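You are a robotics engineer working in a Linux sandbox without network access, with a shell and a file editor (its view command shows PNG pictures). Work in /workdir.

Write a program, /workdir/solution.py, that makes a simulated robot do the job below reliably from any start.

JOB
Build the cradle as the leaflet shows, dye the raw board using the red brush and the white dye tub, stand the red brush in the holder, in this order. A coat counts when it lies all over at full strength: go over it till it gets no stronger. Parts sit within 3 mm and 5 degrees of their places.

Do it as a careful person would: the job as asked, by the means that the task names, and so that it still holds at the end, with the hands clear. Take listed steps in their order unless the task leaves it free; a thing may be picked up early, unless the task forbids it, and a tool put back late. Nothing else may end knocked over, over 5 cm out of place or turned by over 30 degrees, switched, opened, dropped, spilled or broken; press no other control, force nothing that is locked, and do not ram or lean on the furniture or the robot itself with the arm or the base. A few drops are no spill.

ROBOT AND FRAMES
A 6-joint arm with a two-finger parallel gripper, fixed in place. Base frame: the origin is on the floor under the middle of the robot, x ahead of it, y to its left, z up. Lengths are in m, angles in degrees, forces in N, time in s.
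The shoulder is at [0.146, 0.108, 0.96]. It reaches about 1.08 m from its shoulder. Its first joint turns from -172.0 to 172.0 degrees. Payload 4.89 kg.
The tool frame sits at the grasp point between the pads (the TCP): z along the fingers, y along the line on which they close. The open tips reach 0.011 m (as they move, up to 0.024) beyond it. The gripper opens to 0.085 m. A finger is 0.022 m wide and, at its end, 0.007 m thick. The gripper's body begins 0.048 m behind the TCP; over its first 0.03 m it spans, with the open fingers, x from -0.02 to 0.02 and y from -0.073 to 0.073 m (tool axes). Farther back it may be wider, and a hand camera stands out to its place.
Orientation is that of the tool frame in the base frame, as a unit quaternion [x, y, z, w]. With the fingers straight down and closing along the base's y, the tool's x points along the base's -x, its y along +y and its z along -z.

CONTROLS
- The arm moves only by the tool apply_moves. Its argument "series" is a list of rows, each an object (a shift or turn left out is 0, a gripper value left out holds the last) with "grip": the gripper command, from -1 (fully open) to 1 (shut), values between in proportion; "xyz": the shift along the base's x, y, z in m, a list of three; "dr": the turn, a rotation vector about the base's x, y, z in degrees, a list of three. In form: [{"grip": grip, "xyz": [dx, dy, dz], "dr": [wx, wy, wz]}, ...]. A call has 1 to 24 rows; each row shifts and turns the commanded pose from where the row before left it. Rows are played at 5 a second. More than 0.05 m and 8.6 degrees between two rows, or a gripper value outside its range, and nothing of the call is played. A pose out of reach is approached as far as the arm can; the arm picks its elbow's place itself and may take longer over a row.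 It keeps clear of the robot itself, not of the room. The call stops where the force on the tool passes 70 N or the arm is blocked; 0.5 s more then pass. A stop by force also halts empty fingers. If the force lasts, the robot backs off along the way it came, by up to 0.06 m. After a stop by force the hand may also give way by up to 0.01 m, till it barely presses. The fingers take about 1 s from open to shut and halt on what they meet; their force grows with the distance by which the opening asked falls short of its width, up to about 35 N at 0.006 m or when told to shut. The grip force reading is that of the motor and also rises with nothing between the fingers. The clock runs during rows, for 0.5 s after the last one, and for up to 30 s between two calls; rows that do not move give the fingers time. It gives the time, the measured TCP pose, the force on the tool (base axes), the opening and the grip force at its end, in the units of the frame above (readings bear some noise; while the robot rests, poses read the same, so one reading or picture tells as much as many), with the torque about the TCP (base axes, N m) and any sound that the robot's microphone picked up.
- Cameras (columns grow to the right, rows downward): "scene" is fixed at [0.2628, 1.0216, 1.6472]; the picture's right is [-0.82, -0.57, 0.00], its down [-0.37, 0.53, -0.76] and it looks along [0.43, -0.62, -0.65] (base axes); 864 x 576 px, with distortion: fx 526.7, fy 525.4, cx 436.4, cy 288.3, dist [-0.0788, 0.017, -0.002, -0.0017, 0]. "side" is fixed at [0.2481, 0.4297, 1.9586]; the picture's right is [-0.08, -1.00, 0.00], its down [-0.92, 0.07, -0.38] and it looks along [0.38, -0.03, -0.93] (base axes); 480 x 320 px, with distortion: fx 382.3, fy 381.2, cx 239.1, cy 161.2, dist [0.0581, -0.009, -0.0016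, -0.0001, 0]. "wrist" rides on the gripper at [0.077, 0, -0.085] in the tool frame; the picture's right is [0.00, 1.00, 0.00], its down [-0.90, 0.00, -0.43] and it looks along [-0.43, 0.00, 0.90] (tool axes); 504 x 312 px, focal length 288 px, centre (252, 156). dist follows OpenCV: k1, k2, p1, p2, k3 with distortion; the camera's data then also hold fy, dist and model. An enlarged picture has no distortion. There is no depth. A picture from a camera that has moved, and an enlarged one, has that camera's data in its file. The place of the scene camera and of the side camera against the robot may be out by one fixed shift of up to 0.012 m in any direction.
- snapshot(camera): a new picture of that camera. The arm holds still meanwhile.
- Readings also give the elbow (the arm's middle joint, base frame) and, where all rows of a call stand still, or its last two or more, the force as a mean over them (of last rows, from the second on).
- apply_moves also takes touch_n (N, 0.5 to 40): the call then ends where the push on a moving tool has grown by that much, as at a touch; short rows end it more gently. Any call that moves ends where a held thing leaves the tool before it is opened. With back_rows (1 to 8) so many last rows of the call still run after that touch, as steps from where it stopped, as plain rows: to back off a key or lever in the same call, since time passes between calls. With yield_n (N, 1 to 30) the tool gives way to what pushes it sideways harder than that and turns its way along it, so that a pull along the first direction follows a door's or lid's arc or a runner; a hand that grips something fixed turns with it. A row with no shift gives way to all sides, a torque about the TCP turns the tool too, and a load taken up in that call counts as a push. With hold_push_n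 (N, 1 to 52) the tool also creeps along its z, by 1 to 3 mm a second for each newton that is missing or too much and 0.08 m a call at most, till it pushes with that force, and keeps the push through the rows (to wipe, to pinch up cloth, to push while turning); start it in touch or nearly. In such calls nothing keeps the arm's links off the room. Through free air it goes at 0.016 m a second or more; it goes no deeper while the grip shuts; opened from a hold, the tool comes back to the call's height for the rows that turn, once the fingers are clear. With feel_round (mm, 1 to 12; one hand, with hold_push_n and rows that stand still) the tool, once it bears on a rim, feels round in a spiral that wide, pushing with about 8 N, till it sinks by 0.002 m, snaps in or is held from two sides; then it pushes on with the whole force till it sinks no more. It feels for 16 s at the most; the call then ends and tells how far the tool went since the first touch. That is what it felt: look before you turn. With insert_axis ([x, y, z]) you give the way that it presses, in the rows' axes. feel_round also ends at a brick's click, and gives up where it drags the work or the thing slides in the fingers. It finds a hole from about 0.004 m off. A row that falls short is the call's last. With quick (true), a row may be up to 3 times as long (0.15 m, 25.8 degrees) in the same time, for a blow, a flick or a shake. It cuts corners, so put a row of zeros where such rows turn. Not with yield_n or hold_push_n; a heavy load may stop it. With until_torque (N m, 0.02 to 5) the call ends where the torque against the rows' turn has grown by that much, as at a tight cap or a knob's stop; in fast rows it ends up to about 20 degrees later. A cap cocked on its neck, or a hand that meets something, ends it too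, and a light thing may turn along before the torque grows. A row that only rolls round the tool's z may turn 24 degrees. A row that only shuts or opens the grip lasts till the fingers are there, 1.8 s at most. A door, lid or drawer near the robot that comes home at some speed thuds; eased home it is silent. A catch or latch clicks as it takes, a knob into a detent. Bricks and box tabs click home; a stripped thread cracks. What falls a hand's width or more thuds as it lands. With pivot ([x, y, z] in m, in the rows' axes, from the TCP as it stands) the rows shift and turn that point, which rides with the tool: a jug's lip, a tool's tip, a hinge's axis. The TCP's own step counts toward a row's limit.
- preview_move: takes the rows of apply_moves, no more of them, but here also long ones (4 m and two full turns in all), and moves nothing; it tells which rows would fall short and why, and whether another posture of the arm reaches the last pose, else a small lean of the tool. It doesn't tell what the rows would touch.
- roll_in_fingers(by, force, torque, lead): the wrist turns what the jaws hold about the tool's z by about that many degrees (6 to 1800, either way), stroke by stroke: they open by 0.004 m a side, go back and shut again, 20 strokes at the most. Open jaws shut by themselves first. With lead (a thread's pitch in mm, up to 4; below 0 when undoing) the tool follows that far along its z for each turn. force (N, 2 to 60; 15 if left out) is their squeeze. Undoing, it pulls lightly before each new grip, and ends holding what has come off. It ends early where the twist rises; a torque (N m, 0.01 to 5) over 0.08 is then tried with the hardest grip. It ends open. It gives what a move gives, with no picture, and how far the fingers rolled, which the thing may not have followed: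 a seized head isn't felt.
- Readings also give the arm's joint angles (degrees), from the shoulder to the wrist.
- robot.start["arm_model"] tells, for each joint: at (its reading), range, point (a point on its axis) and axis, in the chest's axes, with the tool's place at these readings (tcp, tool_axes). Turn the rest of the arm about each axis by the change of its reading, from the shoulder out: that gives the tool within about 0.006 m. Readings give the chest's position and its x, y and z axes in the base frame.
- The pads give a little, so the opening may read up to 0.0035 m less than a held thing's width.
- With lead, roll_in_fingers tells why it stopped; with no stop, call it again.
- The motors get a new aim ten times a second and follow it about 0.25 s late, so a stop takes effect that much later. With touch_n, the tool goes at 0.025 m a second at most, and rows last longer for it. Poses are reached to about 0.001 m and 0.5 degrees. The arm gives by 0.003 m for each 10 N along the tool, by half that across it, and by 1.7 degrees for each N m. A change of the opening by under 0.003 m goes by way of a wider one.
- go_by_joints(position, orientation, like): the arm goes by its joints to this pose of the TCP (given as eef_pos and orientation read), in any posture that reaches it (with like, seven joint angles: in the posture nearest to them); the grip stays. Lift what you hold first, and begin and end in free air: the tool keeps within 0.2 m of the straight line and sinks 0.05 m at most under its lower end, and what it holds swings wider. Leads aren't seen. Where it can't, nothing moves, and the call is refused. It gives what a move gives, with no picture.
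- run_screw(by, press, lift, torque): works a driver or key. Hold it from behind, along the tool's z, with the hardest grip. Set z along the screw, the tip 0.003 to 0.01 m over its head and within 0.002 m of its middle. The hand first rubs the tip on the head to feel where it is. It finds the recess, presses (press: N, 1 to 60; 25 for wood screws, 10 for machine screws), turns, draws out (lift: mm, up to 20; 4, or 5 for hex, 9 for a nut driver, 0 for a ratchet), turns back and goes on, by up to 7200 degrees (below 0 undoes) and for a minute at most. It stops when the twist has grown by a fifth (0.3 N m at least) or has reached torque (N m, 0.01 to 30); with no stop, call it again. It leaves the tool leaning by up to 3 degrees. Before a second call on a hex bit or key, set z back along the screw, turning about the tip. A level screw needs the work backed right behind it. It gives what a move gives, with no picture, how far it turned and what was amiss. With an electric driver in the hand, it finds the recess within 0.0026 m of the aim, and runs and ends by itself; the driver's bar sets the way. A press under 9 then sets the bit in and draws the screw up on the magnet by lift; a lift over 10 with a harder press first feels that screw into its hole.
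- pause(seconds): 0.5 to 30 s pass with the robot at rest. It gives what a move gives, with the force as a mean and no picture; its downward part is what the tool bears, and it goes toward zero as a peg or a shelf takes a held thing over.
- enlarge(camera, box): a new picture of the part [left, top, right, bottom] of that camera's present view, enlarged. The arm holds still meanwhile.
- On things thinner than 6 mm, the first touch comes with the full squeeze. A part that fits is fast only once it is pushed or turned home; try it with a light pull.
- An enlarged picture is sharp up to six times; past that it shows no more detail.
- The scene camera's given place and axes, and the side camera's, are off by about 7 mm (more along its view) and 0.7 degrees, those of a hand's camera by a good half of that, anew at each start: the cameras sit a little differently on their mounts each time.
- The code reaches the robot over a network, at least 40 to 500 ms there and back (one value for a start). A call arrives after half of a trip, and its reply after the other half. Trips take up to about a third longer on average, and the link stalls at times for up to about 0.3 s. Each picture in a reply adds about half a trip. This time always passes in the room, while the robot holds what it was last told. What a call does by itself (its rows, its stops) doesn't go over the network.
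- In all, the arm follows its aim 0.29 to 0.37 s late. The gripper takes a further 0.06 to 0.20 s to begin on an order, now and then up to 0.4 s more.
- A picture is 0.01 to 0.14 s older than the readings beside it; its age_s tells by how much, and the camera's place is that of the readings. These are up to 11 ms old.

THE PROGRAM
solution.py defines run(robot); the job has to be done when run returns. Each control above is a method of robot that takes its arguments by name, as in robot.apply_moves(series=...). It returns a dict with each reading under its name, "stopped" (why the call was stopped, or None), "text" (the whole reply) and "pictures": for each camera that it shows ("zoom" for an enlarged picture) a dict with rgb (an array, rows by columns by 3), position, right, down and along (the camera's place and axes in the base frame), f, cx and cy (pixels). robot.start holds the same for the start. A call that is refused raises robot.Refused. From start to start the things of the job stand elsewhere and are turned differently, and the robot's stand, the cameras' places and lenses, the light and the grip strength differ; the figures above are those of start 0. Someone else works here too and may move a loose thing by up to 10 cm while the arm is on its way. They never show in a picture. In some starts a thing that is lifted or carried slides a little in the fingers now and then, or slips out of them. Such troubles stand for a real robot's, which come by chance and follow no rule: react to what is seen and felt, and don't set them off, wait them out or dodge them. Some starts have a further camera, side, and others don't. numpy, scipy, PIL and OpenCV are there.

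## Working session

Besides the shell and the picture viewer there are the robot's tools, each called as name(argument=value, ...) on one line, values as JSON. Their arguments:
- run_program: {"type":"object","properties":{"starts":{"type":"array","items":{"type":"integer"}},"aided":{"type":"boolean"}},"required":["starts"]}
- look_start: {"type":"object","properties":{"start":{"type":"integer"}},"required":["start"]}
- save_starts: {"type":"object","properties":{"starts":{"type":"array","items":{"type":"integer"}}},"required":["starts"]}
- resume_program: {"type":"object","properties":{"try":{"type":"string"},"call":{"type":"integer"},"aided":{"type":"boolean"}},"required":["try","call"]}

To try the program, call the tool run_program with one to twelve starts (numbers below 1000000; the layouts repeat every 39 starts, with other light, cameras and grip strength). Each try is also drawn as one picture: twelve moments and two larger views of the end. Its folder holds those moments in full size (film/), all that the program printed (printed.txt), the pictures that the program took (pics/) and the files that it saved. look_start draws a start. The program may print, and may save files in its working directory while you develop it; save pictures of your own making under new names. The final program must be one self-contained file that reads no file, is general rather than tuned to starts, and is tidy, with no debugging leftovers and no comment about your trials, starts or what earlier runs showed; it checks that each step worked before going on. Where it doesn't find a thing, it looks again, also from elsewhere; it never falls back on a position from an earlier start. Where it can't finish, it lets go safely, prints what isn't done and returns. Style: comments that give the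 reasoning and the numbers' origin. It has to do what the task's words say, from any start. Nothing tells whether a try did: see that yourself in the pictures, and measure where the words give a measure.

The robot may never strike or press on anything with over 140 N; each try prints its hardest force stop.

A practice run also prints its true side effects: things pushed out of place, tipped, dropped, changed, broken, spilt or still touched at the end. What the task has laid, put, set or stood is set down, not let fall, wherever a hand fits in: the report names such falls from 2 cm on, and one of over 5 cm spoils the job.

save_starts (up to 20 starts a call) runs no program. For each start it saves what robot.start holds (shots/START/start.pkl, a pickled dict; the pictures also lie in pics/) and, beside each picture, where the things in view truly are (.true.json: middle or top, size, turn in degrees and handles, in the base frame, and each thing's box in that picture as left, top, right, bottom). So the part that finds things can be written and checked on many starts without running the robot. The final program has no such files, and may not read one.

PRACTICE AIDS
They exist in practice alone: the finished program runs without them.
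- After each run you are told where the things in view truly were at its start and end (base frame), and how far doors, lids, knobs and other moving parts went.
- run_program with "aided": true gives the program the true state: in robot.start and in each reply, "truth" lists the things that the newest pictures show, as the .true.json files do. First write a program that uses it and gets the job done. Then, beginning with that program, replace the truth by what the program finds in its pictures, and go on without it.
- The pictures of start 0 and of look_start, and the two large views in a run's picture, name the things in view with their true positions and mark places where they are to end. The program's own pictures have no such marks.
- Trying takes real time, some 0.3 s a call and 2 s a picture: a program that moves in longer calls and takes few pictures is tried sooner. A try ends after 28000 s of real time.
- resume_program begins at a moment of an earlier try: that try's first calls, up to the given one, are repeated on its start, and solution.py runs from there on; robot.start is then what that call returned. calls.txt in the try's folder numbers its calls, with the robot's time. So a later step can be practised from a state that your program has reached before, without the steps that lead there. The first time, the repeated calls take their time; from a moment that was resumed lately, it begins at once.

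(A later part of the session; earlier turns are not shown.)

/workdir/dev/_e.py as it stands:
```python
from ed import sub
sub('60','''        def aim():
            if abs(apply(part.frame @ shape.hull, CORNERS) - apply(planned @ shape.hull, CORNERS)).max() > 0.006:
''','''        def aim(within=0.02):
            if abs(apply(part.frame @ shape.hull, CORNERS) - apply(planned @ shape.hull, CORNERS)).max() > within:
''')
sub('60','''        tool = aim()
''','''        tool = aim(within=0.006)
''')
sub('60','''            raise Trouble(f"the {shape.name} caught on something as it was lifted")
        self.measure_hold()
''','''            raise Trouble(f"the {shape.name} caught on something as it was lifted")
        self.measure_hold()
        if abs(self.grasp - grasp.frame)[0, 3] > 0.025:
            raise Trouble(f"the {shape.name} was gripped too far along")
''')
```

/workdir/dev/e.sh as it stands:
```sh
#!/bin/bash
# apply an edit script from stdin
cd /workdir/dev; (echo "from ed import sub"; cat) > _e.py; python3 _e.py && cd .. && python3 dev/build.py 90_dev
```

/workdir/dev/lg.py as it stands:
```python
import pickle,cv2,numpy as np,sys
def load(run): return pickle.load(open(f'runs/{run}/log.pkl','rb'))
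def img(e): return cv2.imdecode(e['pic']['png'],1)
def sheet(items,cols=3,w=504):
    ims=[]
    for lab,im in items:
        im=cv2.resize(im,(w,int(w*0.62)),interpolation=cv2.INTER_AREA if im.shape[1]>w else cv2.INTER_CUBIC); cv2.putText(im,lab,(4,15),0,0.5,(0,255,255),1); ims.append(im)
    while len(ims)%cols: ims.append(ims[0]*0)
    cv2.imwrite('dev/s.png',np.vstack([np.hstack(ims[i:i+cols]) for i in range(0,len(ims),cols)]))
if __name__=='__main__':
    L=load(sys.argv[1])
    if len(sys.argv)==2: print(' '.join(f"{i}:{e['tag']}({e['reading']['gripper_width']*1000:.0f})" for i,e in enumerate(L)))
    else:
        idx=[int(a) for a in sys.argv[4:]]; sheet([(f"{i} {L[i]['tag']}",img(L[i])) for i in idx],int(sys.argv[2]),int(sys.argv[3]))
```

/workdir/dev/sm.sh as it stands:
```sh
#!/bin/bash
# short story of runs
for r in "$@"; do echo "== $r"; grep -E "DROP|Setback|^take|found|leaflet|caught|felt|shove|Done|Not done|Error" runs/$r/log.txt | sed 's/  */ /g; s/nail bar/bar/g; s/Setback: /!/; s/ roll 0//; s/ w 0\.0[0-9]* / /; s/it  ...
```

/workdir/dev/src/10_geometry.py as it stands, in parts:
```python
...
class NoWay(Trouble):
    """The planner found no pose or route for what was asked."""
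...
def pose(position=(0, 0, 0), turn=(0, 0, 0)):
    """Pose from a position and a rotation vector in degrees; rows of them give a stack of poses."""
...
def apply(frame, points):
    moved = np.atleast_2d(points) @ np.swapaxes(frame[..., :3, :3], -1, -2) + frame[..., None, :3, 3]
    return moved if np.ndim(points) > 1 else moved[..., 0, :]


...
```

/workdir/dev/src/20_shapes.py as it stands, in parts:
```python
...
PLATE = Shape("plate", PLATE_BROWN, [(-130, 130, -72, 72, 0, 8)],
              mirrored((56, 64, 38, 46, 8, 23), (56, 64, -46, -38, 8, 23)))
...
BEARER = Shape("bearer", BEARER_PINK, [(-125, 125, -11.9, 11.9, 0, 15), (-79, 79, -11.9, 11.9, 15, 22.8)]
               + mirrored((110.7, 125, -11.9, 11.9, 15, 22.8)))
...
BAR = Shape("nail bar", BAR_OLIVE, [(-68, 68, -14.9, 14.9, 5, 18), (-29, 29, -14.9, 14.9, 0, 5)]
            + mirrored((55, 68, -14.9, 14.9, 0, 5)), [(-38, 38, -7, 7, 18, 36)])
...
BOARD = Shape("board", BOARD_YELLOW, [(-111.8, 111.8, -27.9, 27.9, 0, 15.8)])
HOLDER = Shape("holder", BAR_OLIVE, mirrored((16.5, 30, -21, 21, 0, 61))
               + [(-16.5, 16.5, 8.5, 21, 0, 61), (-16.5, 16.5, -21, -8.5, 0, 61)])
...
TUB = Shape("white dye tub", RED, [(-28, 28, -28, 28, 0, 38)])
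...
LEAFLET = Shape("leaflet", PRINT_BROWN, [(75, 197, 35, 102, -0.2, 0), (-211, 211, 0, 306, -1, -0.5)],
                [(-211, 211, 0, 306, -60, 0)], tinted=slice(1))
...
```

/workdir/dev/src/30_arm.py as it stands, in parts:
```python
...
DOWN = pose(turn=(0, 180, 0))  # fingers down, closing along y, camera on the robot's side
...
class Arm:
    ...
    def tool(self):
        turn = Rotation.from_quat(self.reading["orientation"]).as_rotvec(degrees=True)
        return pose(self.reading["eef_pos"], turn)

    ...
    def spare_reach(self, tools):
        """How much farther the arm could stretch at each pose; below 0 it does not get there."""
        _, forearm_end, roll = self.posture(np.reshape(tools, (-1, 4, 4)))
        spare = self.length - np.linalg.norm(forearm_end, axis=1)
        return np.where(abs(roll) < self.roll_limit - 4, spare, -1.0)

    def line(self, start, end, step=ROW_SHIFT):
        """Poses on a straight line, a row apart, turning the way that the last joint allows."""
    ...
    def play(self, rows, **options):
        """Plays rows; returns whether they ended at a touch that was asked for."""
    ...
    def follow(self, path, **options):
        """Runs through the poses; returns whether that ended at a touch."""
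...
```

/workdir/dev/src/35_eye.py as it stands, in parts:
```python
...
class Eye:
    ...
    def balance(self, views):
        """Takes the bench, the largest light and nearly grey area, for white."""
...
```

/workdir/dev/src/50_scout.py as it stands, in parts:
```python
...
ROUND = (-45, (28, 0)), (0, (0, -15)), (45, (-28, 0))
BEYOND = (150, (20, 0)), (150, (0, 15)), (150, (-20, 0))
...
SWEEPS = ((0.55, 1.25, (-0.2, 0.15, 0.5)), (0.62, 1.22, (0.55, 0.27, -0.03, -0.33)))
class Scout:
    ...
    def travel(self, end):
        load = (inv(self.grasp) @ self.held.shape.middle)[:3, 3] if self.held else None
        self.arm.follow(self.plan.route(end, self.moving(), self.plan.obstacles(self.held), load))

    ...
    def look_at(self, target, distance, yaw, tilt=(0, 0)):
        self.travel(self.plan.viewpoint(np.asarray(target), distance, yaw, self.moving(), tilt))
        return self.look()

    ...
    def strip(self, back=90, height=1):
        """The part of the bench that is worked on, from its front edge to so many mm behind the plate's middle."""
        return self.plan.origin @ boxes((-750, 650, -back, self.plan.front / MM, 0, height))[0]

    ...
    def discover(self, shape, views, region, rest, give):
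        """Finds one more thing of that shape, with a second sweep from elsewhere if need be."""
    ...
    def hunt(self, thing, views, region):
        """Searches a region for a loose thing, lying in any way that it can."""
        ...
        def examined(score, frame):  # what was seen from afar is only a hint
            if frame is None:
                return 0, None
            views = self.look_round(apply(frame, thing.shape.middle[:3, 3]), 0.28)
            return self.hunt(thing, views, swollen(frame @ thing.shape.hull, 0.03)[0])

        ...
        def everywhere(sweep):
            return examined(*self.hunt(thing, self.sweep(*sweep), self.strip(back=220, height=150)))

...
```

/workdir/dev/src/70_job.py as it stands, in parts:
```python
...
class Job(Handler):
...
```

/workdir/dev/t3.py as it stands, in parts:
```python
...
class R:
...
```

```bash
cd /workdir && dev/e.sh <<'EOF'
sub('30','''            if self.play(rows + [{}, {}], **options):  # the still rows let it come to rest
                return True
''','''            if self.play(rows + [{}, {}], **options):  # the still rows let it come to rest
                return True
            if "out of reach" in self.reading["text"] and np.linalg.norm((stretch[-1] - self.tool)[:3, 3]) > 0.015:
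                raise NoWay("the arm fell short of its aim")
''')
sub('10','''    """The planner found no pose or route for what was asked."""''','''    """There is no pose or route for what was asked."""''')
sub('50','''    def sweep(self, x, z, places):
        views = []
        for y in places:
            end = pose((x, y, z), (0, -15, 0)) @ DOWN
            self.travel(end) if self.things else self.arm.follow(self.arm.line(self.arm.tool, end) + [end])
            views.append(self.look())
        return views
''','''    def go_aloft(self, x, y, z):
        """To a place high over the bench, facing it. Before anything is known the hand is high up already."""
        end = pose((x, y, z), (0, -15, 0)) @ DOWN
        if self.things:
            self.travel(end)
        else:
            self.arm.follow(self.arm.line(self.arm.tool, end) + [end])

    def sweep(self, x, z, places):
        views = []
        for y in places:
            self.go_aloft(x, y, z)
            views.append(self.look())
        return views

    def skim(self):
        """Views from low over the bench's front, where the hand's shade takes the glare off light wood."""
        views = []
        for place in apply(self.plan.origin, [(u, 0.1, 0) for u in np.arange(-0.6, 0.5, 0.15)]):
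            with contextlib.suppress(NoWay):
                views.append(self.look_at(place, 0.3, 0))
        return views
''')
sub('50','''    def discover(self, shape, views, region, rest, give):
        """Finds one more thing of that shape, with a second sweep from elsewhere if need be."""
        for again in (False, True):
            if again:
                views += self.sweep(*SWEEPS[1])
            _, frame''','''    def discover(self, shape, looks, region, rest, give):
        """Finds one more thing of that shape, in the views of the first of the looks that shows it."""
        for views in (look() for look in looks):
            _, frame''')
sub('50','''        views = self.sweep(*SWEEPS[0])
        self.eye.balance(views)
        plate = self.discover(PLATE, views, boxes''','''        x, z, _ = SWEEPS[0]
        self.go_aloft(x, self.arm.tool[1, 3], z)  # outward first: close to the shoulder, the robot is in its own way
        views = self.sweep(*SWEEPS[0])
        # Further looks are taken only when a thing is missed.
        looks = [lambda: views, functools.cache(lambda: views + self.sweep(*SWEEPS[1]))]
        self.eye.balance(views)
        plate = self.discover(PLATE, looks, boxes''')
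sub('50','self.discover(LEAFLET, views,','self.discover(LEAFLET, looks,')
sub('50','self.discover(HOLDER, views,','self.discover(HOLDER, looks,')
sub('50','''        for shape in (TUB, BOARD, BEARER, BEARER, BAR, BAR):
            self.discover(shape, views,''','''        looks.insert(1, functools.cache(self.skim))
        for shape in (TUB, BOARD, BEARER, BEARER, BAR, BAR):
            self.discover(shape, looks,''')
sub('50','''        def everywhere(sweep):
            return examined(*self.hunt(thing, self.sweep(*sweep), self.strip(back=220, height=150)))

        for way, poses in ((nearby, ROUND), (nearby, BEYOND), (everywhere, SWEEPS[0]), (everywhere, SWEEPS[1])):
''','''        def everywhere(sweep):
            views = self.sweep(*sweep) if sweep else self.skim()
            return examined(*self.hunt(thing, views, self.strip(back=220, height=150)))

        for way, poses in [(nearby, ROUND), (nearby, BEYOND)] + [(everywhere, sweep) for sweep in (*SWEEPS, None)]:
''')
sub('70','''        self.travel(pose((x, 0.1, z), (0, -15, 0)) @ DOWN)''','''        self.go_aloft(x, 0.1, z)''')
EOF
python3 - <<'EOF'
import sys; sys.path[:0]=['.','dev']
from t3 import *
j=Job(R(0))
for x,z,P in SWEEPS: print([j.arm.spare_reach(pose((x,y,z),(0,-15,0))@DOWN).round(3) for y in (*P,-0.4,0.48)])
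EOF
awk 'length>120' dev/src/[0-8]*
```

```text
[array([0.201]), array([0.216]), array([0.075]), array([0.124]), array([0.086])]
[array([0.028]), array([0.165]), array([0.211]), array([0.139]), array([0.107]), array([0.069])]
```

run_program(starts=[197,280,120,177,217,252,368,211,237,294,323,330], aided=true)

```text
start 197: the program ran to its end; ended at 786 s after 404 calls; force stops 0; side effects: none; picture: runs/043_start197/film.png
truly, at the start (base frame, m): notched bearer middle [0.71, 0.55, 0.812], turned -89.0 degrees; short nail bar middle [0.705, -0.006, 0.818], turned 163.0 degrees; notched bearer middle [0.768, 0.525, 0.812], turned -85.0 degrees; short nail bar middle [0.789, -0.176, 0.818], turned 107.0 degrees; raw board middle [0.708, 0.244, 0.808], turned -88.0 degrees; red brush middle [0.878, -0.065, 0.886], turned -90.0 degrees; white dye tub middle [0.841, 0.027, 0.828], turned 40.0 degrees; holder top [0.878, -0.065, 0.804], turned -90.0 degrees
truly, at the end (base frame, m): notched bearer middle [0.897, 0.24, 0.821], turned -90.0 degrees; short nail bar middle [0.855, 0.335, 0.838], turned -90.0 degrees; notched bearer middle [0.813, 0.24, 0.821], turned -90.0 degrees; short nail bar middle [0.854, 0.144, 0.838], turned -90.0 degrees; raw board middle [0.854, 0.239, 0.864], turned -90.0 degrees; red brush middle [0.878, -0.061, 0.887], turned -89.0 degrees; white dye tub middle [0.841, 0.027, 0.828], turned 40.0 degrees; holder top [0.878, -0.065, 0.804], turned -90.0 degrees
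Done: cradle built, board dyed, brush in its holder. | setbacks 1

start 280: the program ran to its end; ended at 1275 s after 685 calls; force stops 0; side effects: none; picture: runs/043_start280/film.png
truly, at the start (base frame, m): notched bearer middle [0.736, 0.455, 0.812], turned -92.0 degrees; short nail bar middle [0.749, -0.088, 0.818], turned 4.0 degrees; notched bearer middle [0.813, 0.525, 0.812], turned -90.0 degrees; short nail bar middle [0.826, -0.123, 0.818], turned 157.0 degrees; raw board middle [0.77, 0.171, 0.808], turned -86.0 degrees; red brush middle [0.928, -0.115, 0.886], turned -90.0 degrees; white dye tub middle [0.945, -0.025, 0.828], turned -80.0 degrees
truly, at the end (base frame, m): notched bearer middle [0.863, 0.19, 0.821], turned -90.0 degrees; short nail bar middle [0.906, 0.286, 0.838], turned -90.0 degrees; notched bearer middle [0.947, 0.19, 0.821], turned -90.0 degrees; short nail bar middle [0.905, 0.095, 0.838], turned -90.0 degrees; raw board middle [0.905, 0.19, 0.864], turned -90.0 degrees; red brush middle [0.927, -0.115, 0.886], turned -90.0 degrees; white dye tub middle [0.945, -0.025, 0.828], turned -80.0 degrees; holder top [0.928, -0.115, 0.804], turned -90.0 degrees
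Done: cradle built, board dyed, brush in its holder. | setbacks 2

start 120: the program ran to its end; ended at 792 s after 443 calls; force stops 0; side effects: none; picture: runs/043_start120/film.png
truly, at the start (base frame, m): notched bearer middle [0.593, 0.53, 0.812], turned -96.0 degrees; short nail bar middle [0.619, -0.135, 0.818], turned -6.0 degrees; notched bearer middle [0.664, 0.59, 0.812], turned 87.0 degrees; short nail bar middle [0.706, -0.164, 0.818], turned 172.0 degrees; raw board middle [0.631, 0.241, 0.808], turned -92.0 degrees; red brush middle [0.778, -0.065, 0.886], turned -90.0 degrees; white dye tub middle [0.699, 0.027, 0.828], turned 144.0 degrees; holder top [0.778, -0.065, 0.804], turned -90.0 degrees
truly, at the end (base frame, m): notched bearer middle [0.713, 0.24, 0.821], turned -90.0 degrees; short nail bar middle [0.755, 0.336, 0.838], turned -90.0 degrees; notched bearer middle [0.797, 0.24, 0.821], turned 90.0 degrees; short nail bar middle [0.755, 0.146, 0.838], turned -90.0 degrees; raw board middle [0.755, 0.241, 0.864], turned -90.0 degrees; red brush middle [0.777, -0.069, 0.886], turned -90.0 degrees; white dye tub middle [0.699, 0.027, 0.828], turned 144.0 degrees
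Done: cradle built, board dyed, brush in its holder. | setbacks 2

start 177: the program ran to its end; ended at 811 s after 412 calls; force stops 0; side effects: none; picture: runs/043_start177/film.png
truly, at the start (base frame, m): notched bearer middle [0.617, 0.567, 0.812], turned -91.0 degrees; short nail bar middle [0.613, 0.063, 0.818], turned -4.0 degrees; notched bearer middle [0.662, 0.588, 0.812], turned -89.0 degrees; short nail bar middle [0.687, -0.11, 0.818], turned 38.0 degrees; raw board middle [0.632, 0.296, 0.808], turned -90.0 degrees; red brush middle [0.778, -0.015, 0.886], turned -90.0 degrees; white dye tub middle [0.778, 0.09, 0.828], turned -30.0 degrees
truly, at the end (base frame, m): notched bearer middle [0.797, 0.29, 0.821], turned -90.0 degrees; short nail bar middle [0.755, 0.385, 0.838], turned -90.0 degrees; notched bearer middle [0.713, 0.29, 0.821], turned -90.0 degrees; short nail bar middle [0.755, 0.195, 0.838], turned -90.0 degrees; raw board middle [0.756, 0.29, 0.864], turned -90.0 degrees; red brush middle [0.78, -0.015, 0.886], turned -90.0 degrees; white dye tub middle [0.778, 0.09, 0.828], turned -30.0 degrees
Done: cradle built, board dyed, brush in its holder. | setbacks 0

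start 217: the program ran to its end; ended at 754 s after 415 calls; force stops 0; side effects: none; picture: runs/043_start217/film.png
truly, at the start (base frame, m): notched bearer middle [0.701, 0.499, 0.812], turned -91.0 degrees; short nail bar middle [0.707, -0.064, 0.818], turned -174.0 degrees; notched bearer middle [0.757, 0.479, 0.812], turned -87.0 degrees; short nail bar middle [0.824, -0.004, 0.818], turned 38.0 degrees; raw board middle [0.709, 0.172, 0.808], turned -85.0 degrees; red brush middle [0.878, -0.115, 0.886], turned -90.0 degrees; white dye tub middle [0.862, -0.226, 0.828], turned -156.0 degrees; holder top [0.878, -0.115, 0.804], turned -90.0 degrees
truly, at the end (base frame, m): notched bearer middle [0.897, 0.189, 0.821], turned -90.0 degrees; short nail bar middle [0.856, 0.285, 0.838], turned -90.0 degrees; notched bearer middle [0.813, 0.189, 0.821], turned -90.0 degrees; short nail bar middle [0.855, 0.094, 0.838], turned -90.0 degrees; raw board middle [0.857, 0.19, 0.864], turned -90.0 degrees; red brush middle [0.878, -0.116, 0.886], turned -90.0 degrees; white dye tub middle [0.862, -0.226, 0.828], turned -156.0 degrees; holder top [0.878, -0.115, 0.804], turned -90.0 degrees
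Done: cradle built, board dyed, brush in its holder. | setbacks 0

start 252: the program ran to its end; ended at 851 s after 415 calls; force stops 0; side effects: none; picture: runs/043_start252/film.png
truly, at the start (base frame, m): notched bearer middle [0.692, 0.367, 0.812], turned -91.0 degrees; short nail bar middle [0.693, -0.196, 0.818], turned 2.0 degrees; notched bearer middle [0.738, 0.39, 0.812], turned -88.0 degrees; short nail bar middle [0.878, -0.325, 0.818], turned -137.0 degrees; raw board middle [0.728, 0.072, 0.808], turned 85.0 degrees; red brush middle [0.878, -0.215, 0.886], turned -90.0 degrees; white dye tub middle [0.817, -0.118, 0.828], turned -64.0 degrees; holder top [0.878, -0.215, 0.804], turned -90.0 degrees
truly, at the end (base frame, m): notched bearer middle [0.897, 0.09, 0.821], turned -90.0 degrees; short nail bar middle [0.854, 0.185, 0.838], turned -90.0 degrees; notched bearer middle [0.813, 0.09, 0.821], turned -90.0 degrees; short nail bar middle [0.855, -0.005, 0.838], turned -90.0 degrees; raw board middle [0.855, 0.09, 0.864], turned 90.0 degrees; red brush middle [0.877, -0.211, 0.887], turned -90.0 degrees; white dye tub middle [0.817, -0.118, 0.828], turned -64.0 degrees; holder top [0.878, -0.215, 0.804], turned -90.0 degrees
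Done: cradle built, board dyed, brush in its holder. | setbacks 1

start 368: the program ran to its end; ended at 801 s after 409 calls; force stops 0; side effects: none; picture: runs/043_start368/film.png
truly, at the start (base frame, m): notched bearer middle [0.646, 0.591, 0.812], turned 95.0 degrees; short nail bar middle [0.697, 0.069, 0.818], turned -160.0 degrees; notched bearer middle [0.725, 0.608, 0.812], turned -89.0 degrees; short nail bar middle [0.795, -0.097, 0.818], turned -72.0 degrees; raw board middle [0.67, 0.3, 0.808], turned -102.0 degrees; red brush middle [0.828, -0.015, 0.886], turned -90.0 degrees; white dye tub middle [0.835, 0.084, 0.828], turned 12.0 degrees; holder top [0.828, -0.015, 0.804], turned -90.0 degrees
truly, at the end (base frame, m): notched bearer middle [0.847, 0.29, 0.821], turned 90.0 degrees; short nail bar middle [0.805, 0.195, 0.838], turned -90.0 degrees; notched bearer middle [0.763, 0.29, 0.821], turned -90.0 degrees; short nail bar middle [0.805, 0.385, 0.838], turned -90.0 degrees; raw board middle [0.805, 0.29, 0.864], turned -90.0 degrees; red brush middle [0.828, -0.011, 0.887], turned -90.0 degrees; white dye tub middle [0.835, 0.084, 0.828], turned 12.0 degrees; holder top [0.828, -0.015, 0.804], turned -90.0 degrees
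Done: cradle built, board dyed, brush in its holder. | setbacks 0

start 211: the program ran to its end; ended at 1543 s after 763 calls; force stops 0; side effects: none; picture: runs/043_start211/film.png
truly, at the start (base frame, m): notched bearer middle [0.742, 0.391, 0.812], turned -94.0 degrees; short nail bar middle [0.742, -0.204, 0.818], turned 157.0 degrees; notched bearer middle [0.81, 0.455, 0.812], turned 83.0 degrees; short nail bar middle [0.852, -0.126, 0.818], turned -18.0 degrees; raw board middle [0.763, 0.123, 0.808], turned -109.0 degrees; red brush middle [0.928, -0.215, 0.886], turned -90.0 degrees; white dye tub middle [0.864, -0.338, 0.828], turned 52.0 degrees; holder top [0.928, -0.215, 0.804], turned -90.0 degrees
truly, at the end (base frame, m): notched bearer middle [0.786, 0.372, 0.925], turned 90.0 degrees; short nail bar middle [0.742, -0.204, 0.818], turned 157.0 degrees; notched bearer middle [0.947, 0.09, 0.821], turned 90.0 degrees; short nail bar middle [0.852, -0.126, 0.818], turned -18.0 degrees; raw board middle [0.763, 0.123, 0.808], turned -109.0 degrees; red brush middle [0.928, -0.215, 0.886], turned -90.0 degrees; white dye tub middle [0.864, -0.338, 0.828], turned 52.0 degrees; nail cradle leaflet middle [0.931, 0.45, 0.947], turned -90.0 degrees
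RuntimeError: dev time limit | setbacks 14

start 237: the program ran to its end; ended at 786 s after 437 calls; force stops 0; side effects: none; picture: runs/043_start237/film.png
truly, at the start (base frame, m): notched bearer middle [0.593, 0.53, 0.812], turned -96.0 degrees; short nail bar middle [0.619, -0.135, 0.818], turned -6.0 degrees; notched bearer middle [0.664, 0.59, 0.812], turned 87.0 degrees; short nail bar middle [0.706, -0.164, 0.818], turned 172.0 degrees; raw board middle [0.631, 0.241, 0.808], turned -92.0 degrees; red brush middle [0.778, -0.065, 0.886], turned -90.0 degrees; white dye tub middle [0.699, 0.027, 0.828], turned 144.0 degrees; holder top [0.778, -0.065, 0.804], turned -90.0 degrees
truly, at the end (base frame, m): notched bearer middle [0.797, 0.24, 0.821], turned -90.0 degrees; short nail bar middle [0.756, 0.335, 0.838], turned -90.0 degrees; notched bearer middle [0.713, 0.24, 0.821], turned 90.0 degrees; short nail bar middle [0.755, 0.145, 0.838], turned -90.0 degrees; raw board middle [0.755, 0.24, 0.864], turned -90.0 degrees; red brush middle [0.778, -0.069, 0.886], turned -90.0 degrees; white dye tub middle [0.699, 0.027, 0.828], turned 144.0 degrees; holder top [0.778, -0.065, 0.804], turned -90.0 degrees
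Done: cradle built, board dyed, brush in its holder. | setbacks 1

start 294: the program ran to its end; ended at 752 s after 408 calls; force stops 0; side effects: none; picture: runs/043_start294/film.png
truly, at the start (base frame, m): notched bearer middle [0.617, 0.567, 0.812], turned -91.0 degrees; short nail bar middle [0.613, 0.063, 0.818], turned -4.0 degrees; notched bearer middle [0.662, 0.588, 0.812], turned -89.0 degrees; short nail bar middle [0.687, -0.11, 0.818], turned 38.0 degrees; raw board middle [0.632, 0.296, 0.808], turned -90.0 degrees; red brush middle [0.778, -0.015, 0.886], turned -90.0 degrees; white dye tub middle [0.778, 0.09, 0.828], turned -30.0 degrees; holder top [0.778, -0.015, 0.804], turned -90.0 degrees
truly, at the end (base frame, m): notched bearer middle [0.797, 0.29, 0.821], turned -90.0 degrees; short nail bar middle [0.754, 0.385, 0.838], turned -90.0 degrees; notched bearer middle [0.713, 0.29, 0.821], turned -90.0 degrees; short nail bar middle [0.755, 0.195, 0.838], turned -90.0 degrees; raw board middle [0.755, 0.289, 0.864], turned -90.0 degrees; red brush middle [0.777, -0.019, 0.887], turned -90.0 degrees; white dye tub middle [0.778, 0.09, 0.828], turned -30.0 degrees; holder top [0.778, -0.015, 0.804], turned -90.0 degrees
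Done: cradle built, board dyed, brush in its holder. | setbacks 0

start 323: the program ran to its end; ended at 812 s after 399 calls; force stops 0; side effects: none; picture: runs/043_start323/film.png
truly, at the start (base frame, m): notched bearer middle [0.706, 0.603, 0.812], turned -92.0 degrees; short nail bar middle [0.833, -0.112, 0.818], turned 47.0 degrees; notched bearer middle [0.776, 0.616, 0.812], turned -85.0 degrees; short nail bar middle [0.747, 0.05, 0.818], turned -62.0 degrees; raw board middle [0.716, 0.276, 0.808], turned -91.0 degrees; red brush middle [0.878, -0.015, 0.886], turned -90.0 degrees; white dye tub middle [0.894, 0.086, 0.828], turned -93.0 degrees; holder top [0.878, -0.015, 0.804], turned -90.0 degrees
truly, at the end (base frame, m): notched bearer middle [0.897, 0.29, 0.821], turned -90.0 degrees; short nail bar middle [0.855, 0.194, 0.838], turned -90.0 degrees; notched bearer middle [0.813, 0.29, 0.821], turned -90.0 degrees; short nail bar middle [0.856, 0.385, 0.838], turned -90.0 degrees; raw board middle [0.855, 0.29, 0.864], turned -90.0 degrees; red brush middle [0.878, -0.014, 0.886], turned -90.0 degrees; white dye tub middle [0.894, 0.086, 0.828], turned -93.0 degrees; holder top [0.878, -0.015, 0.804], turned -90.0 degrees
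Done: cradle built, board dyed, brush in its holder. | setbacks 0

start 330: the program ran to its end; ended at 847 s after 413 calls; force stops 0; side effects: none; picture: runs/043_start330/film.png
truly, at the start (base frame, m): notched bearer middle [0.692, 0.367, 0.812], turned -91.0 degrees; short nail bar middle [0.693, -0.196, 0.818], turned 2.0 degrees; notched bearer middle [0.738, 0.39, 0.812], turned -88.0 degrees; short nail bar middle [0.878, -0.325, 0.818], turned -137.0 degrees; raw board middle [0.728, 0.072, 0.808], turned 85.0 degrees; red brush middle [0.878, -0.215, 0.886], turned -90.0 degrees; white dye tub middle [0.817, -0.118, 0.828], turned -64.0 degrees; holder top [0.878, -0.215, 0.804], turned -90.0 degrees
truly, at the end (base frame, m): notched bearer middle [0.897, 0.09, 0.821], turned -90.0 degrees; short nail bar middle [0.856, 0.185, 0.838], turned -90.0 degrees; notched bearer middle [0.813, 0.09, 0.821], turned -90.0 degrees; short nail bar middle [0.855, -0.006, 0.838], turned -90.0 degrees; raw board middle [0.854, 0.089, 0.864], turned 90.0 degrees; red brush middle [0.879, -0.219, 0.887], turned -90.0 degrees; white dye tub middle [0.817, -0.118, 0.828], turned -64.0 degrees; holder top [0.878, -0.215, 0.804], turned -90.0 degrees
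Done: cradle built, board dyed, brush in its holder. | setbacks 0
```

```bash
cd /workdir && sed -n '11,$p' runs/043_start211/log.txt | sed 's/  */ /g' | cut -c1-140 | head -150; W=110 N=40 dev/sm.sh 043_start280
```

```text
take bearer t=33.0 cost 0.6 roll 0 w 0.024 at [ 2. 0. 28.] z [ 0.01 0.17 -0.98]
 sight #8/1 q0.92 bearer err [ 0.5 -0.4 0.1] yaw 0.5
 sight #9/1 q0.87 bearer err [ 0.5 -0.5 0.1] yaw 0.5
 hold #10 q0.93 moved [ 1. 0.6 -0.2] [0. 0.7 0.1] bearer err [ 0.4 -0.9 -0.4] yaw 0.3
Setback: it slipped out of the fingers
find_again bearer [0.791 0.365 0.852] # 11
 found q0.83 [0.853 0.387 0.823] bearer err [ 0.7 -0. -1.1] yaw 0.0 tilt 180/180
take bearer t=133.6 cost 3.1 roll 0 w 0.024 at [ 2. 0. 28.] z [ 0.02 0.17 -0.98]
 sight #20/1 q0.87 bearer err [ 0.8 -0.6 0.1] yaw -0.2
 sight #21/1 q0.88 bearer err [ 0.9 -0.3 0.1] yaw -0.1
 hold #22 q0.95 moved [0.7 0.7 0.2] [0. 0.4 0. ] bearer err [-0. -1.1 0.7] yaw -0.0
 hold #23 q0.95 moved [ 0.7 -0.1 -0.2] [-0. -0.7 -0. ] bearer err [ 0.1 -1.7 -0.2] yaw -0.2 tilt 1/1
 pressed left 0.2 off [ 0.2 -1.5] F [-3.17 -0.36 2.7 ]
 seat True left 0.2 F [-3.17 -0.36 2.7 ]
 sight #24/1 q0.65 bearer err [ 1.2 -0.3 0.1] yaw -0.1
 staged 20.7 [209. 90. 125.]
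take bearer t=194.6 cost 20.7 roll 15 w 0.024 at [ 70. -0. -14.] z [ 0.03 0.5 -0.87]
 sight #25/1 q0.69 bearer err [ 1.1 0.7 -1.1] yaw -0.1 tilt 180/180
 sight #26/1 q0.83 bearer err [ 0.8 -0.6 -1.1] yaw -0.3 tilt 180/180
 hold #27 q0.85 moved [1.3 0.8 0.3] [-0.3 -0.4 -1.1] bearer err [ 1. -1.8 0.7] yaw -0.1 tilt 166/170
 hold #28 q0.84 moved [-1.7 1.6 -0.7] [-0.3 0.2 -0.1] bearer err [ 0.8 -0.6 0.2] yaw 41.1 tilt 90/90
 pressed left 0.4 off [0.3 0. ] F [-0.45 -0.46 6.58]
 seat True left 0.4 F [-0.45 -0.46 6.58]
 sight #29/1 q0.84 bearer err [1.3 0.5 0.1] yaw 23.0 tilt 90/90
take bearer t=272.7 cost 6.7 roll 5 w 0.024 at [-51. 0. 26.] z [-0.04 -0.57 -0.82]
 sight #30/1 q0.80 bearer err [1.3 0.3 0.1] yaw 22.8 tilt 90/90
Setback: the arm fell short of its aim
take bearer t=282.6 cost 6.8 roll 5 w 0.024 at [-51. 0. 26.] z [-0.04 -0.57 -0.82]
 sight #31/1 q0.78 bearer err [1.3 0.3 0.1] yaw 22.7 tilt 90/90
Setback: the arm fell short of its aim
take bearer t=293.4 cost 6.8 roll 5 w 0.024 at [-51. 0. 26.] z [-0.04 -0.57 -0.82]
 sight #32/1 q0.77 bearer err [1.1 0.3 0.1] yaw 23.1 tilt 90/90
 sight #33/1 q0.83 bearer err [1. 1.8 0.1] yaw 23.7 tilt 90/90
Setback: the arm fell short of its aim
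find_again bearer [0.815 0.302 0.925] # 34
 sight #36/3 q0.66 bearer err [1.3 0.8 0.1] yaw 23.1 tilt 90/90
 found q0.71 [0.816 0.3 0.925] bearer err [ 1.5 -0.1 0.1] yaw 40.2 tilt 90/90
take bearer t=339.3 cost 6.5 roll 5 w 0.024 at [-51. 0. 26.] z [-0.04 -0.57 -0.82]
 sight #40/1 q0.84 bearer err [1.7 0.5 0.1] yaw 38.3 tilt 90/90
Setback: the arm fell short of its aim
 staged 3.5 [179. 90. 125.]
take bearer t=366.2 cost 3.5 roll 0 w 0.023 at [ 2. -4. 11.] z [ 0.86 -0.09 -0.5 ]
 sight #41/1 q0.78 bearer err [1.1 0. 0.1] yaw 40.5 tilt 90/90
 sight #42/1 q0.71 bearer err [-2. 0.3 0.1] yaw 40.3 tilt 90/90
 hold #43 q0.92 moved [ 1.1 -0.1 -0.4] [-0. 0.1 0.5] bearer err [-4. 0.5 0.9] yaw 49.2 tilt 90/90
 hold #44 q0.91 moved [ 0.4 -0.4 -0.3] [0. 0.1 0.8] bearer err [-4.6 -0.2 1.2] yaw 42.4 tilt 90/90
 pressed left 1.7 off [0.1 0.3] F [-0.27 0.71 2.99]
 seat True left 1.7 F [-0.27 0.71 2.99]
 sight #45/1 q0.50 bearer NONE bearer err [-8. 0.7 0.1] yaw -71.5 tilt 90/90
Setback: the bearer is not where it was
find_again bearer [0.816 0.269 0.925] # 46
 sight #48/3 q0.65 bearer err [0.7 0.5 0.1] yaw -70.4 tilt 90/90
 found q0.59 [0.813 0.28 0.925] bearer err [ 1.4 -0.9 0.1] yaw -24.1 tilt 90/90
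 staged 2.0 [201. 90. 125.]
take bearer t=472.4 cost 2.0 roll 0 w 0.023 at [ 2. 4. 11.] z [ 0.04 0.87 -0.5 ]
 sight #52/1 q0.81 bearer err [ 1.5 -0.9 0.1] yaw -22.0 tilt 90/90
 sight #53/1 q0.64 bearer err [ 1.4 -6.5 0.1] yaw -22.5 tilt 90/90
Setback: the bearer lies otherwise than was planned for
 staged 2.0 [201. 90. 125.]
take bearer t=490.6 cost 2.0 roll 0 w 0.023 at [ 2. 4. 11.] z [ 0.02 0.87 -0.5 ]
 sight #54/1 q0.70 bearer err [ 1.6 -0.8 0.1] yaw -21.4 tilt 90/90
 sight #55/1 q0.60 bearer err [ 1.8 -7.2 -0.5] yaw -23.7 tilt 90/90
 hold #56 q0.80 moved [ 0.2 -0.4 0.5] [ 0. -0.4 0.6] bearer err [ 1.1 -8.3 -0.7] yaw -67.7 tilt 90/90
 hold #57 q0.77 moved [-69.3 -0.6 -0. ] [-0. -0.3 -0.3] bearer err [ -7.1 -0.4 -69.8] yaw -56.5 tilt 90/90
 pressed left 16.8 off [-0.2 -0.2] F [-0.52 0.16 5.91]
 felt False at [-0.2 -3.2 0.2] in 37s F [-1.6 0.3 5.2]
 seat False left 16.6 F [-1.6 0.3 5.2]
 hold #58 q0.85 moved [-0.4 3. 0.4] [ 0. 0.4 -1.7] bearer err [-5.2 -0.9 16.4] yaw -22.0 tilt 89/91
 pressed left 16.0 off [ 0.1 -0.5] F [-0.9 0.2 4.48]
 felt False at [-0.4 -2.9 -0.1] in 41s F [-0.6 -0.1 3.4]
 seat False left 15.6 F [-0.6 -0.1 3.4]
Setback: the bearer would not go into its place
 pressed left -1.2 off [ 0.3 -0.2] F [ 0.96 -1.61 5.51]
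find_again bearer [0.828 0.4 0.822] # 59
 found q0.82 [0.817 0.415 0.823] bearer 
 staged 11.6 [269. 120. 125.]
take bearer t=670.2 cost 11.6 roll 5 w 0.024 at [40. -0. -6.] z [-0. -0.5 -0.87]
 sight #62/1 q0.83 bearer 
 sight #63/1 q0.97 bearer 
 hold #64 q0.98 moved [-0.6 -0.7 -2.2] [ 0. 0.2 -0.1] bearer err [0.2 0.3 0.9] yaw 0.4 tilt 175/175
 hold #65 q0.98 moved [0.7 0.3 0.1] [0. 0.3 0.1] bearer err [-0.2 -1.3 -0.9] yaw 5.0 tilt 90/90
 pressed left -0.7 off [-0.3 0.2] F [-0.04 1.57 3.96]
 seat True left -0.7 F [-0.04 1.57 3.96]
 sight #66/1 q0.79 bearer err [ 0.1 -0.4 0.1] yaw -31.7 tilt 90/90
take bearer t=752.5 cost 6.4 roll -5 w 0.024 at [51. 0. 26.] z [ 0. -0.57 -0.82]
 sight #67/1 q0.80 bearer err [0.4 0.2 0.1] yaw -31.5 tilt 90/90
 sight #68/1 q0.82 bearer err [0. 1.3 0.1] yaw -31.0 tilt 90/90
Setback: the arm fell short of its aim
find_again bearer [0.786 0.361 0.925] # 69
 sight #77/3 q0.76 bearer err [0.5 0.2 0.1] yaw -31.6 tilt 90/90
 found q0.41 [0.787 0.36 0.925] bearer err [0.5 0.2 0.1] yaw -31.6 tilt 90/90
take bearer t=915.4 cost 6.5 roll -5 w 0.024 at [51. 0. 26.] z [ 0. -0.57 -0.82]
 sight #96/1 q0.92 bearer err [0.4 0.5 0.1] yaw -31.4 tilt 90/90
 sight #97/1 q0.82 bearer err [0. 1.3 0.1] yaw -31.0 tilt 90/90
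Setback: the arm fell short of its aim
find_again bearer [0.787 0.361 0.925] # 98
 sight #106/3 q0.76 bearer err [ 0.4 -0. 0.1] yaw -31.4 tilt 90/90
 found q0.39 [0.787 0.36 0.925] bearer err [ 0.4 -0. 0.1] yaw -31.4 tilt 90/90
take bearer t=1115.2 cost 6.4 roll -5 w 0.024 at [51. 0. 26.] z [ 0. -0.57 -0.82]
 sight #131/1 q0.80 bearer err [0.5 0.3 0.1] yaw -31.3 tilt 90/90
Setback: the arm fell short of its aim
take bearer t=1136.5 cost 6.3 roll -5 w 0.024 at [51. 0. 26.] z [ 0.01 -0.57 -0.82]
 sight #132/1 q0.80 bearer err [0.5 0.5 0.1] yaw -31.8 tilt 90/90
Setback: the arm fell short of its aim
take bearer t=1147.1 cost 6.6 roll -5 w 0.024 at [51. 0. 26.] z [ 0. -0.57 -0.82]
 sight #133/1 q0.73 bearer err [ 0.3 -0.1 0.1] yaw -31.4 tilt 90/90
 sight #134/1 q0.85 bearer err [0.1 1.3 0.1] yaw -31.1 tilt 90/90
Setback: the arm fell short of its aim
find_again bearer [0.786 0.361 0.925] # 135
 sight #143/3 q0.72 bearer err [0.3 0.2 0.1] yaw -30.9 tilt 90/90
 found q0.36 [0.786 0.36 0.925] bearer err [0.3 0.2 0.1] yaw -30.9 tilt 90/90
take bearer t=1340.2 cost 6.1 roll -5 w 0.024 at [51. 0. 26.] z [ 0.01 -0.57 -0.82]
 sight #168/1 q0.77 bearer err [0.4 0. 0.1] yaw -31.5 tilt 90/90
 sight #169/1 q0.83 bearer err [-0. 1.1 0.1] yaw -31.2 tilt 90/90
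Setback: the fingers met something on the way down to the bearer
find_again bearer [0.786 0.361 0.925] # 170
 sight #178/3 q0.76 bearer err [0.5 0.1 0.1] yaw -31.7 tilt 90/90
 found q0.46 [0.787 0.36 0.925] bearer err [0.5 0.1 0.1] yaw -31.7 tilt 90/90
Traceback (most recent call last):
 File "solution.py", line 1807, in run
 try: _run(robot)
 ~~~~^^^^^^^
 File "solution.py", line 1741, in run
 undone = job.work()
 File "solution.py", line 1711, in work
 if self.step():
 ~~~~~~~~~^^
 File "solution.py", line 1777, in wrapped
 b=before(self,*a,**k) if before else None; r=f(self,*a,**k)
 ~~~~~~^^^^^^^^^^^^^
 File "solution.py", line 1788, in _limit
 if s.arm.reading['clock']>LIMIT[0]: raise RuntimeError('dev time limit')
 ^^^^^^^^^^^^^^^^^^^^^^^^^^^^^^^^^^^^
RuntimeError: dev time limit
== 043_start280
 leaflet [361.5 34.9 0. ] -90.5 
take bearer t=58.1 cost 0.8 at [ 6. 0. 29.] z [-0. 0.42 -0.91]
 found q0.65 [0.769 0.171 0.8 ] board err [-1.2 0.2 0.4] yaw 0.4
take bearer t=252.4 cost 0.5 at [-1. 0. 28.] z [-0. -0.09 -1. ]
 found q0.18 [0.769 0.171 0.8 ] board err [-1.3 0.2 0.4] yaw 0.4
take bar t=396.2 cost 3.2 at [-20. 0. 28.] z [-0.04 0.57 -0.82]
take bar t=459.5 cost 0.8 at [-0. 0. 26.] z [-0. -0. -1.]
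take board t=510.5 cost 0.5 at [-0. 0. 22.] z [ 0. -0. -1.]
!the board is not where it was
 found q0.63 [0.769 0.171 0.8 ] board err [-1.3 0.1 0.4] yaw 0.4
take board t=678.3 cost 0.5 at [-0. 0. 22.] z [ 0. -0. -1.]
!the board is not where it was
 found q0.64 [0.77 0.172 0.8 ] board err [0.1 1.5 0.4] yaw 0.2
take board t=802.6 cost 0.5 at [-0. 0. 22.] z [ 0. -0. -1.]
take red brush t=883.0 cost 0.2 at [50. 2. 6.] z [ 0.44 0.01 -0.9 ]
Done: cradle built, board dyed, brush in its holder.
```

```bash
cd /workdir && grep -n -E " 2(7[2-9]|8[0-3])\.[0-9] s" runs/043_start211/calls.txt; grep -n -E " 7(5[2-9]|6[0-9]|7[0-9])\.[0-9] s" runs/043_start211/calls.txt; cat dev/src/99_state.py dev/res.py; python3 - <<'EOF'
import pickle
s=pickle.load(open('shots/0/start.pkl','rb')); print(s['arm_model'])
import sys; sys.path[:0]=['.','dev']
import lg
L=lg.load('043_start211')
for i in (30,33,68,97,169): r=L[i]['reading']; print(i,r['eef_pos'],r['orientation'],r['joint angles'],r['elbow'])
EOF
python3 dev/lg.py 043_start211 3 504 10 11 26 30 33 42 53 55 57
```

```text
142:142 272.7 s apply_moves
143:143 272.9 s snapshot
144:144 274.4 s apply_moves
145:145 275.8 s apply_moves
146:146 275.9 s snapshot
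147:147 278.8 s apply_moves
148:148 280.0 s apply_moves
149:149 281.3 s apply_moves
150:150 282.6 s apply_moves
432:432 752.5 s apply_moves
433:433 752.6 s snapshot
434:434 754.0 s apply_moves
435:435 759.7 s apply_moves
436:436 764.4 s apply_moves
437:437 764.5 s snapshot
438:438 767.2 s apply_moves
439:439 767.3 s snapshot
440:440 768.6 s apply_moves
441:441 769.9 s apply_moves
442:442 771.2 s apply_moves
443:443 772.3 s apply_moves
444:444 776.6 s apply_moves
445:445 776.7 s snapshot


_S={'things': [('plate', [[0.0009461660929901981, -0.9999995523847621, 0.0, 0.8551699728820378], [0.9999995523847622, 0.0009461660929902003, 0.0, 0.188920275502151], [0.0, 0.0, 1.0000000000000002, 0.7994782812358864], [0.0, 0.0, 0.0, 1.0]], False), ('leaflet', [[0.009438326722112459, 0.2588075167852217, -0.9658828020231821, 0.8107270171135946], [-0.9999554580023482, 0.002442818709582718, -0.00911672353784266, 0.546036743432079], [0.0, 0.965925826289068, 0.2588190451025206, 0.7994782812358864], [0.0, 0.0, 0.0, 1.0]], False), ('holder', [[-0.999999593191213, 0.000902007432371879, 0.0, 0.8782619894040515], [-0.0009020074323718851, -0.999999593191213, 0.0, -0.11601476785496359], [0.0, 0.0, 0.9999999999999998, 0.7994782812358864], [0.0, 0.0, 0.0, 1.0]], False), ('red brush', [[0.00033103760710144947, 0.9999730023427059, 0.007340640286627361, 0.8584525844788304], [0.005133823416901236, -0.007342243395630545, 0.999959866854187, -0.161564139310998], [0.999986767048058, -0.00029333877052201997, -0.005136115374380463, 0.963768634862495], [0.0, 0.0, 0.0, 1.0]], True), ('white dye tub', [[-0.5705841896236719, 0.8212391141144567, 0.0, 0.8617517897270546], [-0.8212391141144569, -0.5705841896236717, 0.0, -0.22704002293364164], [0.0, 0.0, 0.9999999999999997, 0.7994782812358864], [0.0, 0.0, 0.0, 1.0]],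 False), ('board', [[-0.00036963028898592576, 0.9999999316867225, -3.6417411873323035e-19, 0.8556507763594662], [-0.9999999316867221, -0.00036963028898594625, -7.053569021127786e-20, 0.1892356618106192], [-3.456150447133863e-18, 7.229993840265406e-19, 1.0, 0.8554782812358864], [0.0, 0.0, 0.0, 1.0]], False), ('bearer', [[-0.0026863701549204393, 0.9999963917011849, -2.5652199408343665e-19, 0.8971702774587691], [-0.9999963917011849, -0.002686370154920438, -1.4374650321128076e-19, 0.18947346936140946], [-7.597482474444497e-17, 2.0155684359113353e-17, 1.0000000000000002, 0.8084782812358865], [0.0, 0.0, 0.0, 1.0]], False), ('bearer', [[-0.0023448365820842192, 0.9999972508669228, -2.770137971186188e-19, 0.8131309094612593], [-0.9999972508669231, -0.002344836582084222, 5.926400531186928e-19, 0.1895185528617955], [1.2323339571845207e-16, -5.8763310101087344e-18, 1.0, 0.8084782812358865], [0.0, 0.0, 0.0, 1.0]], False), ('nail bar', [[0.9999962722332835, 0.0027304797265520903, 6.23655740131215e-19, 0.8553854750059308], [-0.0027304797265520465, 0.9999962722332835, 1.280949898041973e-20, 0.09380550083309623], [8.102235258037798e-18, 8.284501246216847e-20, 1.0000000000000002, 0.8194782812358864], [0.0, 0.0, 0.0, 1.0]], False), ('nail bar', [[0.9999851553629667, -0.0054487662551419664, -6.554988562039338e-19, 0.8549249475285228], [0.005448766255141969, 0.9999851553629668, -8.375673532171391e-19, 0.2835632135428926], [5.140268151815489e-17, 6.4826623038475704e-18, 1.0, 0.8194782812358865], [0.0, 0.0, 0.0, 1.0]], False)], 'held': None, 'correction': [[0.999998922812604, -0.0006792254668776179, -0.0013011634780537489, 0.0017732843318062123], [0.000677508579771929, 0.9999988999660209, -0.0013194881098773593, -0.0001659990726535889], [0.001302058276657182, 0.001318605139121331, 0.9999982829608914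, 0.0020842320553577046], [0.0, 0.0, 0.0, 1.0]], 'white': [0.030431747436523438, 0.03637266159057617, 5.432474136352539], 'mount': [[0.00020984395523794897, -0.9020326600619475, -0.4316677381355728, 0.07690000000000002], [0.9999999432108373, 7.545028054643452e-05, 0.0003284593995135088, -0.0011000000000000454], [-0.00026371165392033435, -0.431667782546743, 0.9020326246690532, -0.08370000000000011], [0.0, 0.0, 0.0, 1.0]], 'origin': [[0.0009461660929901981, -0.9999995523847621, 0.0, 0.8551699728820378], [0.9999995523847622, 0.0009461660929902003, 0.0, 0.188920275502151], [0.0, 0.0, 1.0000000000000002, 0.7994782812358864], [0.0, 0.0, 0.0, 1.0]]}
_SH={s.name:s for s in (PLATE,LEAFLET,HOLDER,BRUSH,TUB,BOARD,BEARER,BAR)}
def _eye_init(self,robot,arm):
    self.robot,self.arm=robot,arm; self.given_mount=np.array(_S['mount']); self.correction=np.array(_S['correction']); self.white=np.array(_S['white'],np.float32); self.random=np.random.default_rng(0)
Eye.__init__=_eye_init
def _survey(self):
    self.plan.lay_out(np.array(_S['origin'])); self.plan.front=0.2; LIMIT[0]=self.arm.reading['clock']+700
    for n,f,u in _S['things']:
        t=Thing(_SH[n],np.array(f)); t.unsure=u; self.things.append(t)
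    self.coated=True
Scout.survey=_survey
# writes dev/src/99_state.py: the state at a picture of a log, to resume from the call before that picture
import sys,pickle,base64; sys.path[:0]=['dev']
import lg
run,i=sys.argv[1],int(sys.argv[2]); e=lg.load(run)[i]; st=pickle.load(open(f"shots/0/start.pkl",'rb'))
S=dict(things=[(n,f.tolist(),u) for n,f,u in e['things']],held=e['held'] and (e['held'][0],e['held'][1].tolist()),**{k:e[k].tolist() for k in('correction','white','mount','origin')})
open('dev/src/99_state.py','w').write(f'''

_S={S!r}
_SH={{s.name:s for s in (PLATE,LEAFLET,HOLDER,BRUSH,TUB,BOARD,BEARER,BAR)}}
def _eye_init(self,robot,arm):
    self.robot,self.arm=robot,arm; self.given_mount=np.array(_S['mount']); self.correction=np.array(_S['correction']); self.white=np.array(_S['white'],np.float32); self.random=np.random.default_rng(0)
Eye.__init__=_eye_init
def _survey(self):
    self.plan.lay_out(np.array(_S['origin'])); self.plan.front=0.2; LIMIT[0]=self.arm.reading['clock']+700
    for n,f,u in _S['things']:
        t=Thing(_SH[n],np.array(f)); t.unsure=u; self.things.append(t)
    self.coated={'coated' in sys.argv}
Scout.survey=_survey
''')
print([l for l in open(f'runs/{run}/calls.txt') if 'snapshot' in l][i])
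{'at': [-38.49, -9.51, 0.0, 83.88, 74.39, 90.02, -38.49], 'range': [[-170.0, 170.0], [-95.0, 112.0], [0.0, 0.0], [2.0, 164.0], [-66.0, 273.0], [-170.0, 170.0], [-175.0, 175.0]], 'point': [[0.06, 0.0, 0.0], [0.1459, 0.108, 0.0], [0.1459, 0.108, 0.0], [0.0094, 0.0492, 0.4192], [0.3049, -0.1858, 0.5248], [0.3839, -0.0864, 0.5248], [0.4622, -0.1487, 0.4248]], 'axis': [[0.0, 0.0, 1.0], [0.6224, 0.7827, 0.0], [0.0, 0.0, 0.0], [0.6224, 0.7827, 0.0], [-0.6224, -0.7827, 0.0], [-0.7827, 0.6224, -0.0004], [0.0001, -0.0005, -1.0]], 'slides': [False, False, False, False, False, False, False], 'tcp': [0.4622, -0.1487, 0.2828], 'tool_axes': [[-1.0, 0.0001, -0.0001], [0.0001, 1.0, -0.0005], [0.0001, -0.0005, -1.0]]}
30 [0.8081, 0.268, 1.081] [0.681, 0.7, 0.177, -0.122] [2.6, 35.5, 0.0, 56.6, 97.7, 65.8, 92.2] [0.3077, 0.0179, 1.3078]
33 [0.8114, 0.3124, 1.0836] [0.688, 0.702, -0.119, 0.142] [19.2, 62.0, 0.0, 4.2, 60.9, 110.7, 109.0] [0.4099, 0.1294, 1.1579]
68 [0.7816, 0.3713, 1.0846] [0.659, 0.728, -0.117, 0.147] [23.9, 63.3, 0.0, 1.2, 58.7, 110.9, 109.3] [0.4066, 0.1584, 1.1497]
97 [0.7833, 0.3724, 1.0843] [0.659, 0.729, -0.113, 0.144] [23.7, 63.3, 0.0, 1.2, 59.1, 110.4, 109.0] [0.4055, 0.1599, 1.1485]
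169 [0.7829, 0.3721, 1.0843] [0.656, 0.73, -0.117, 0.149] [23.9, 62.9, 0.0, 2.3, 59.6, 111.2, 108.9] [0.4014, 0.1607, 1.1535]
```

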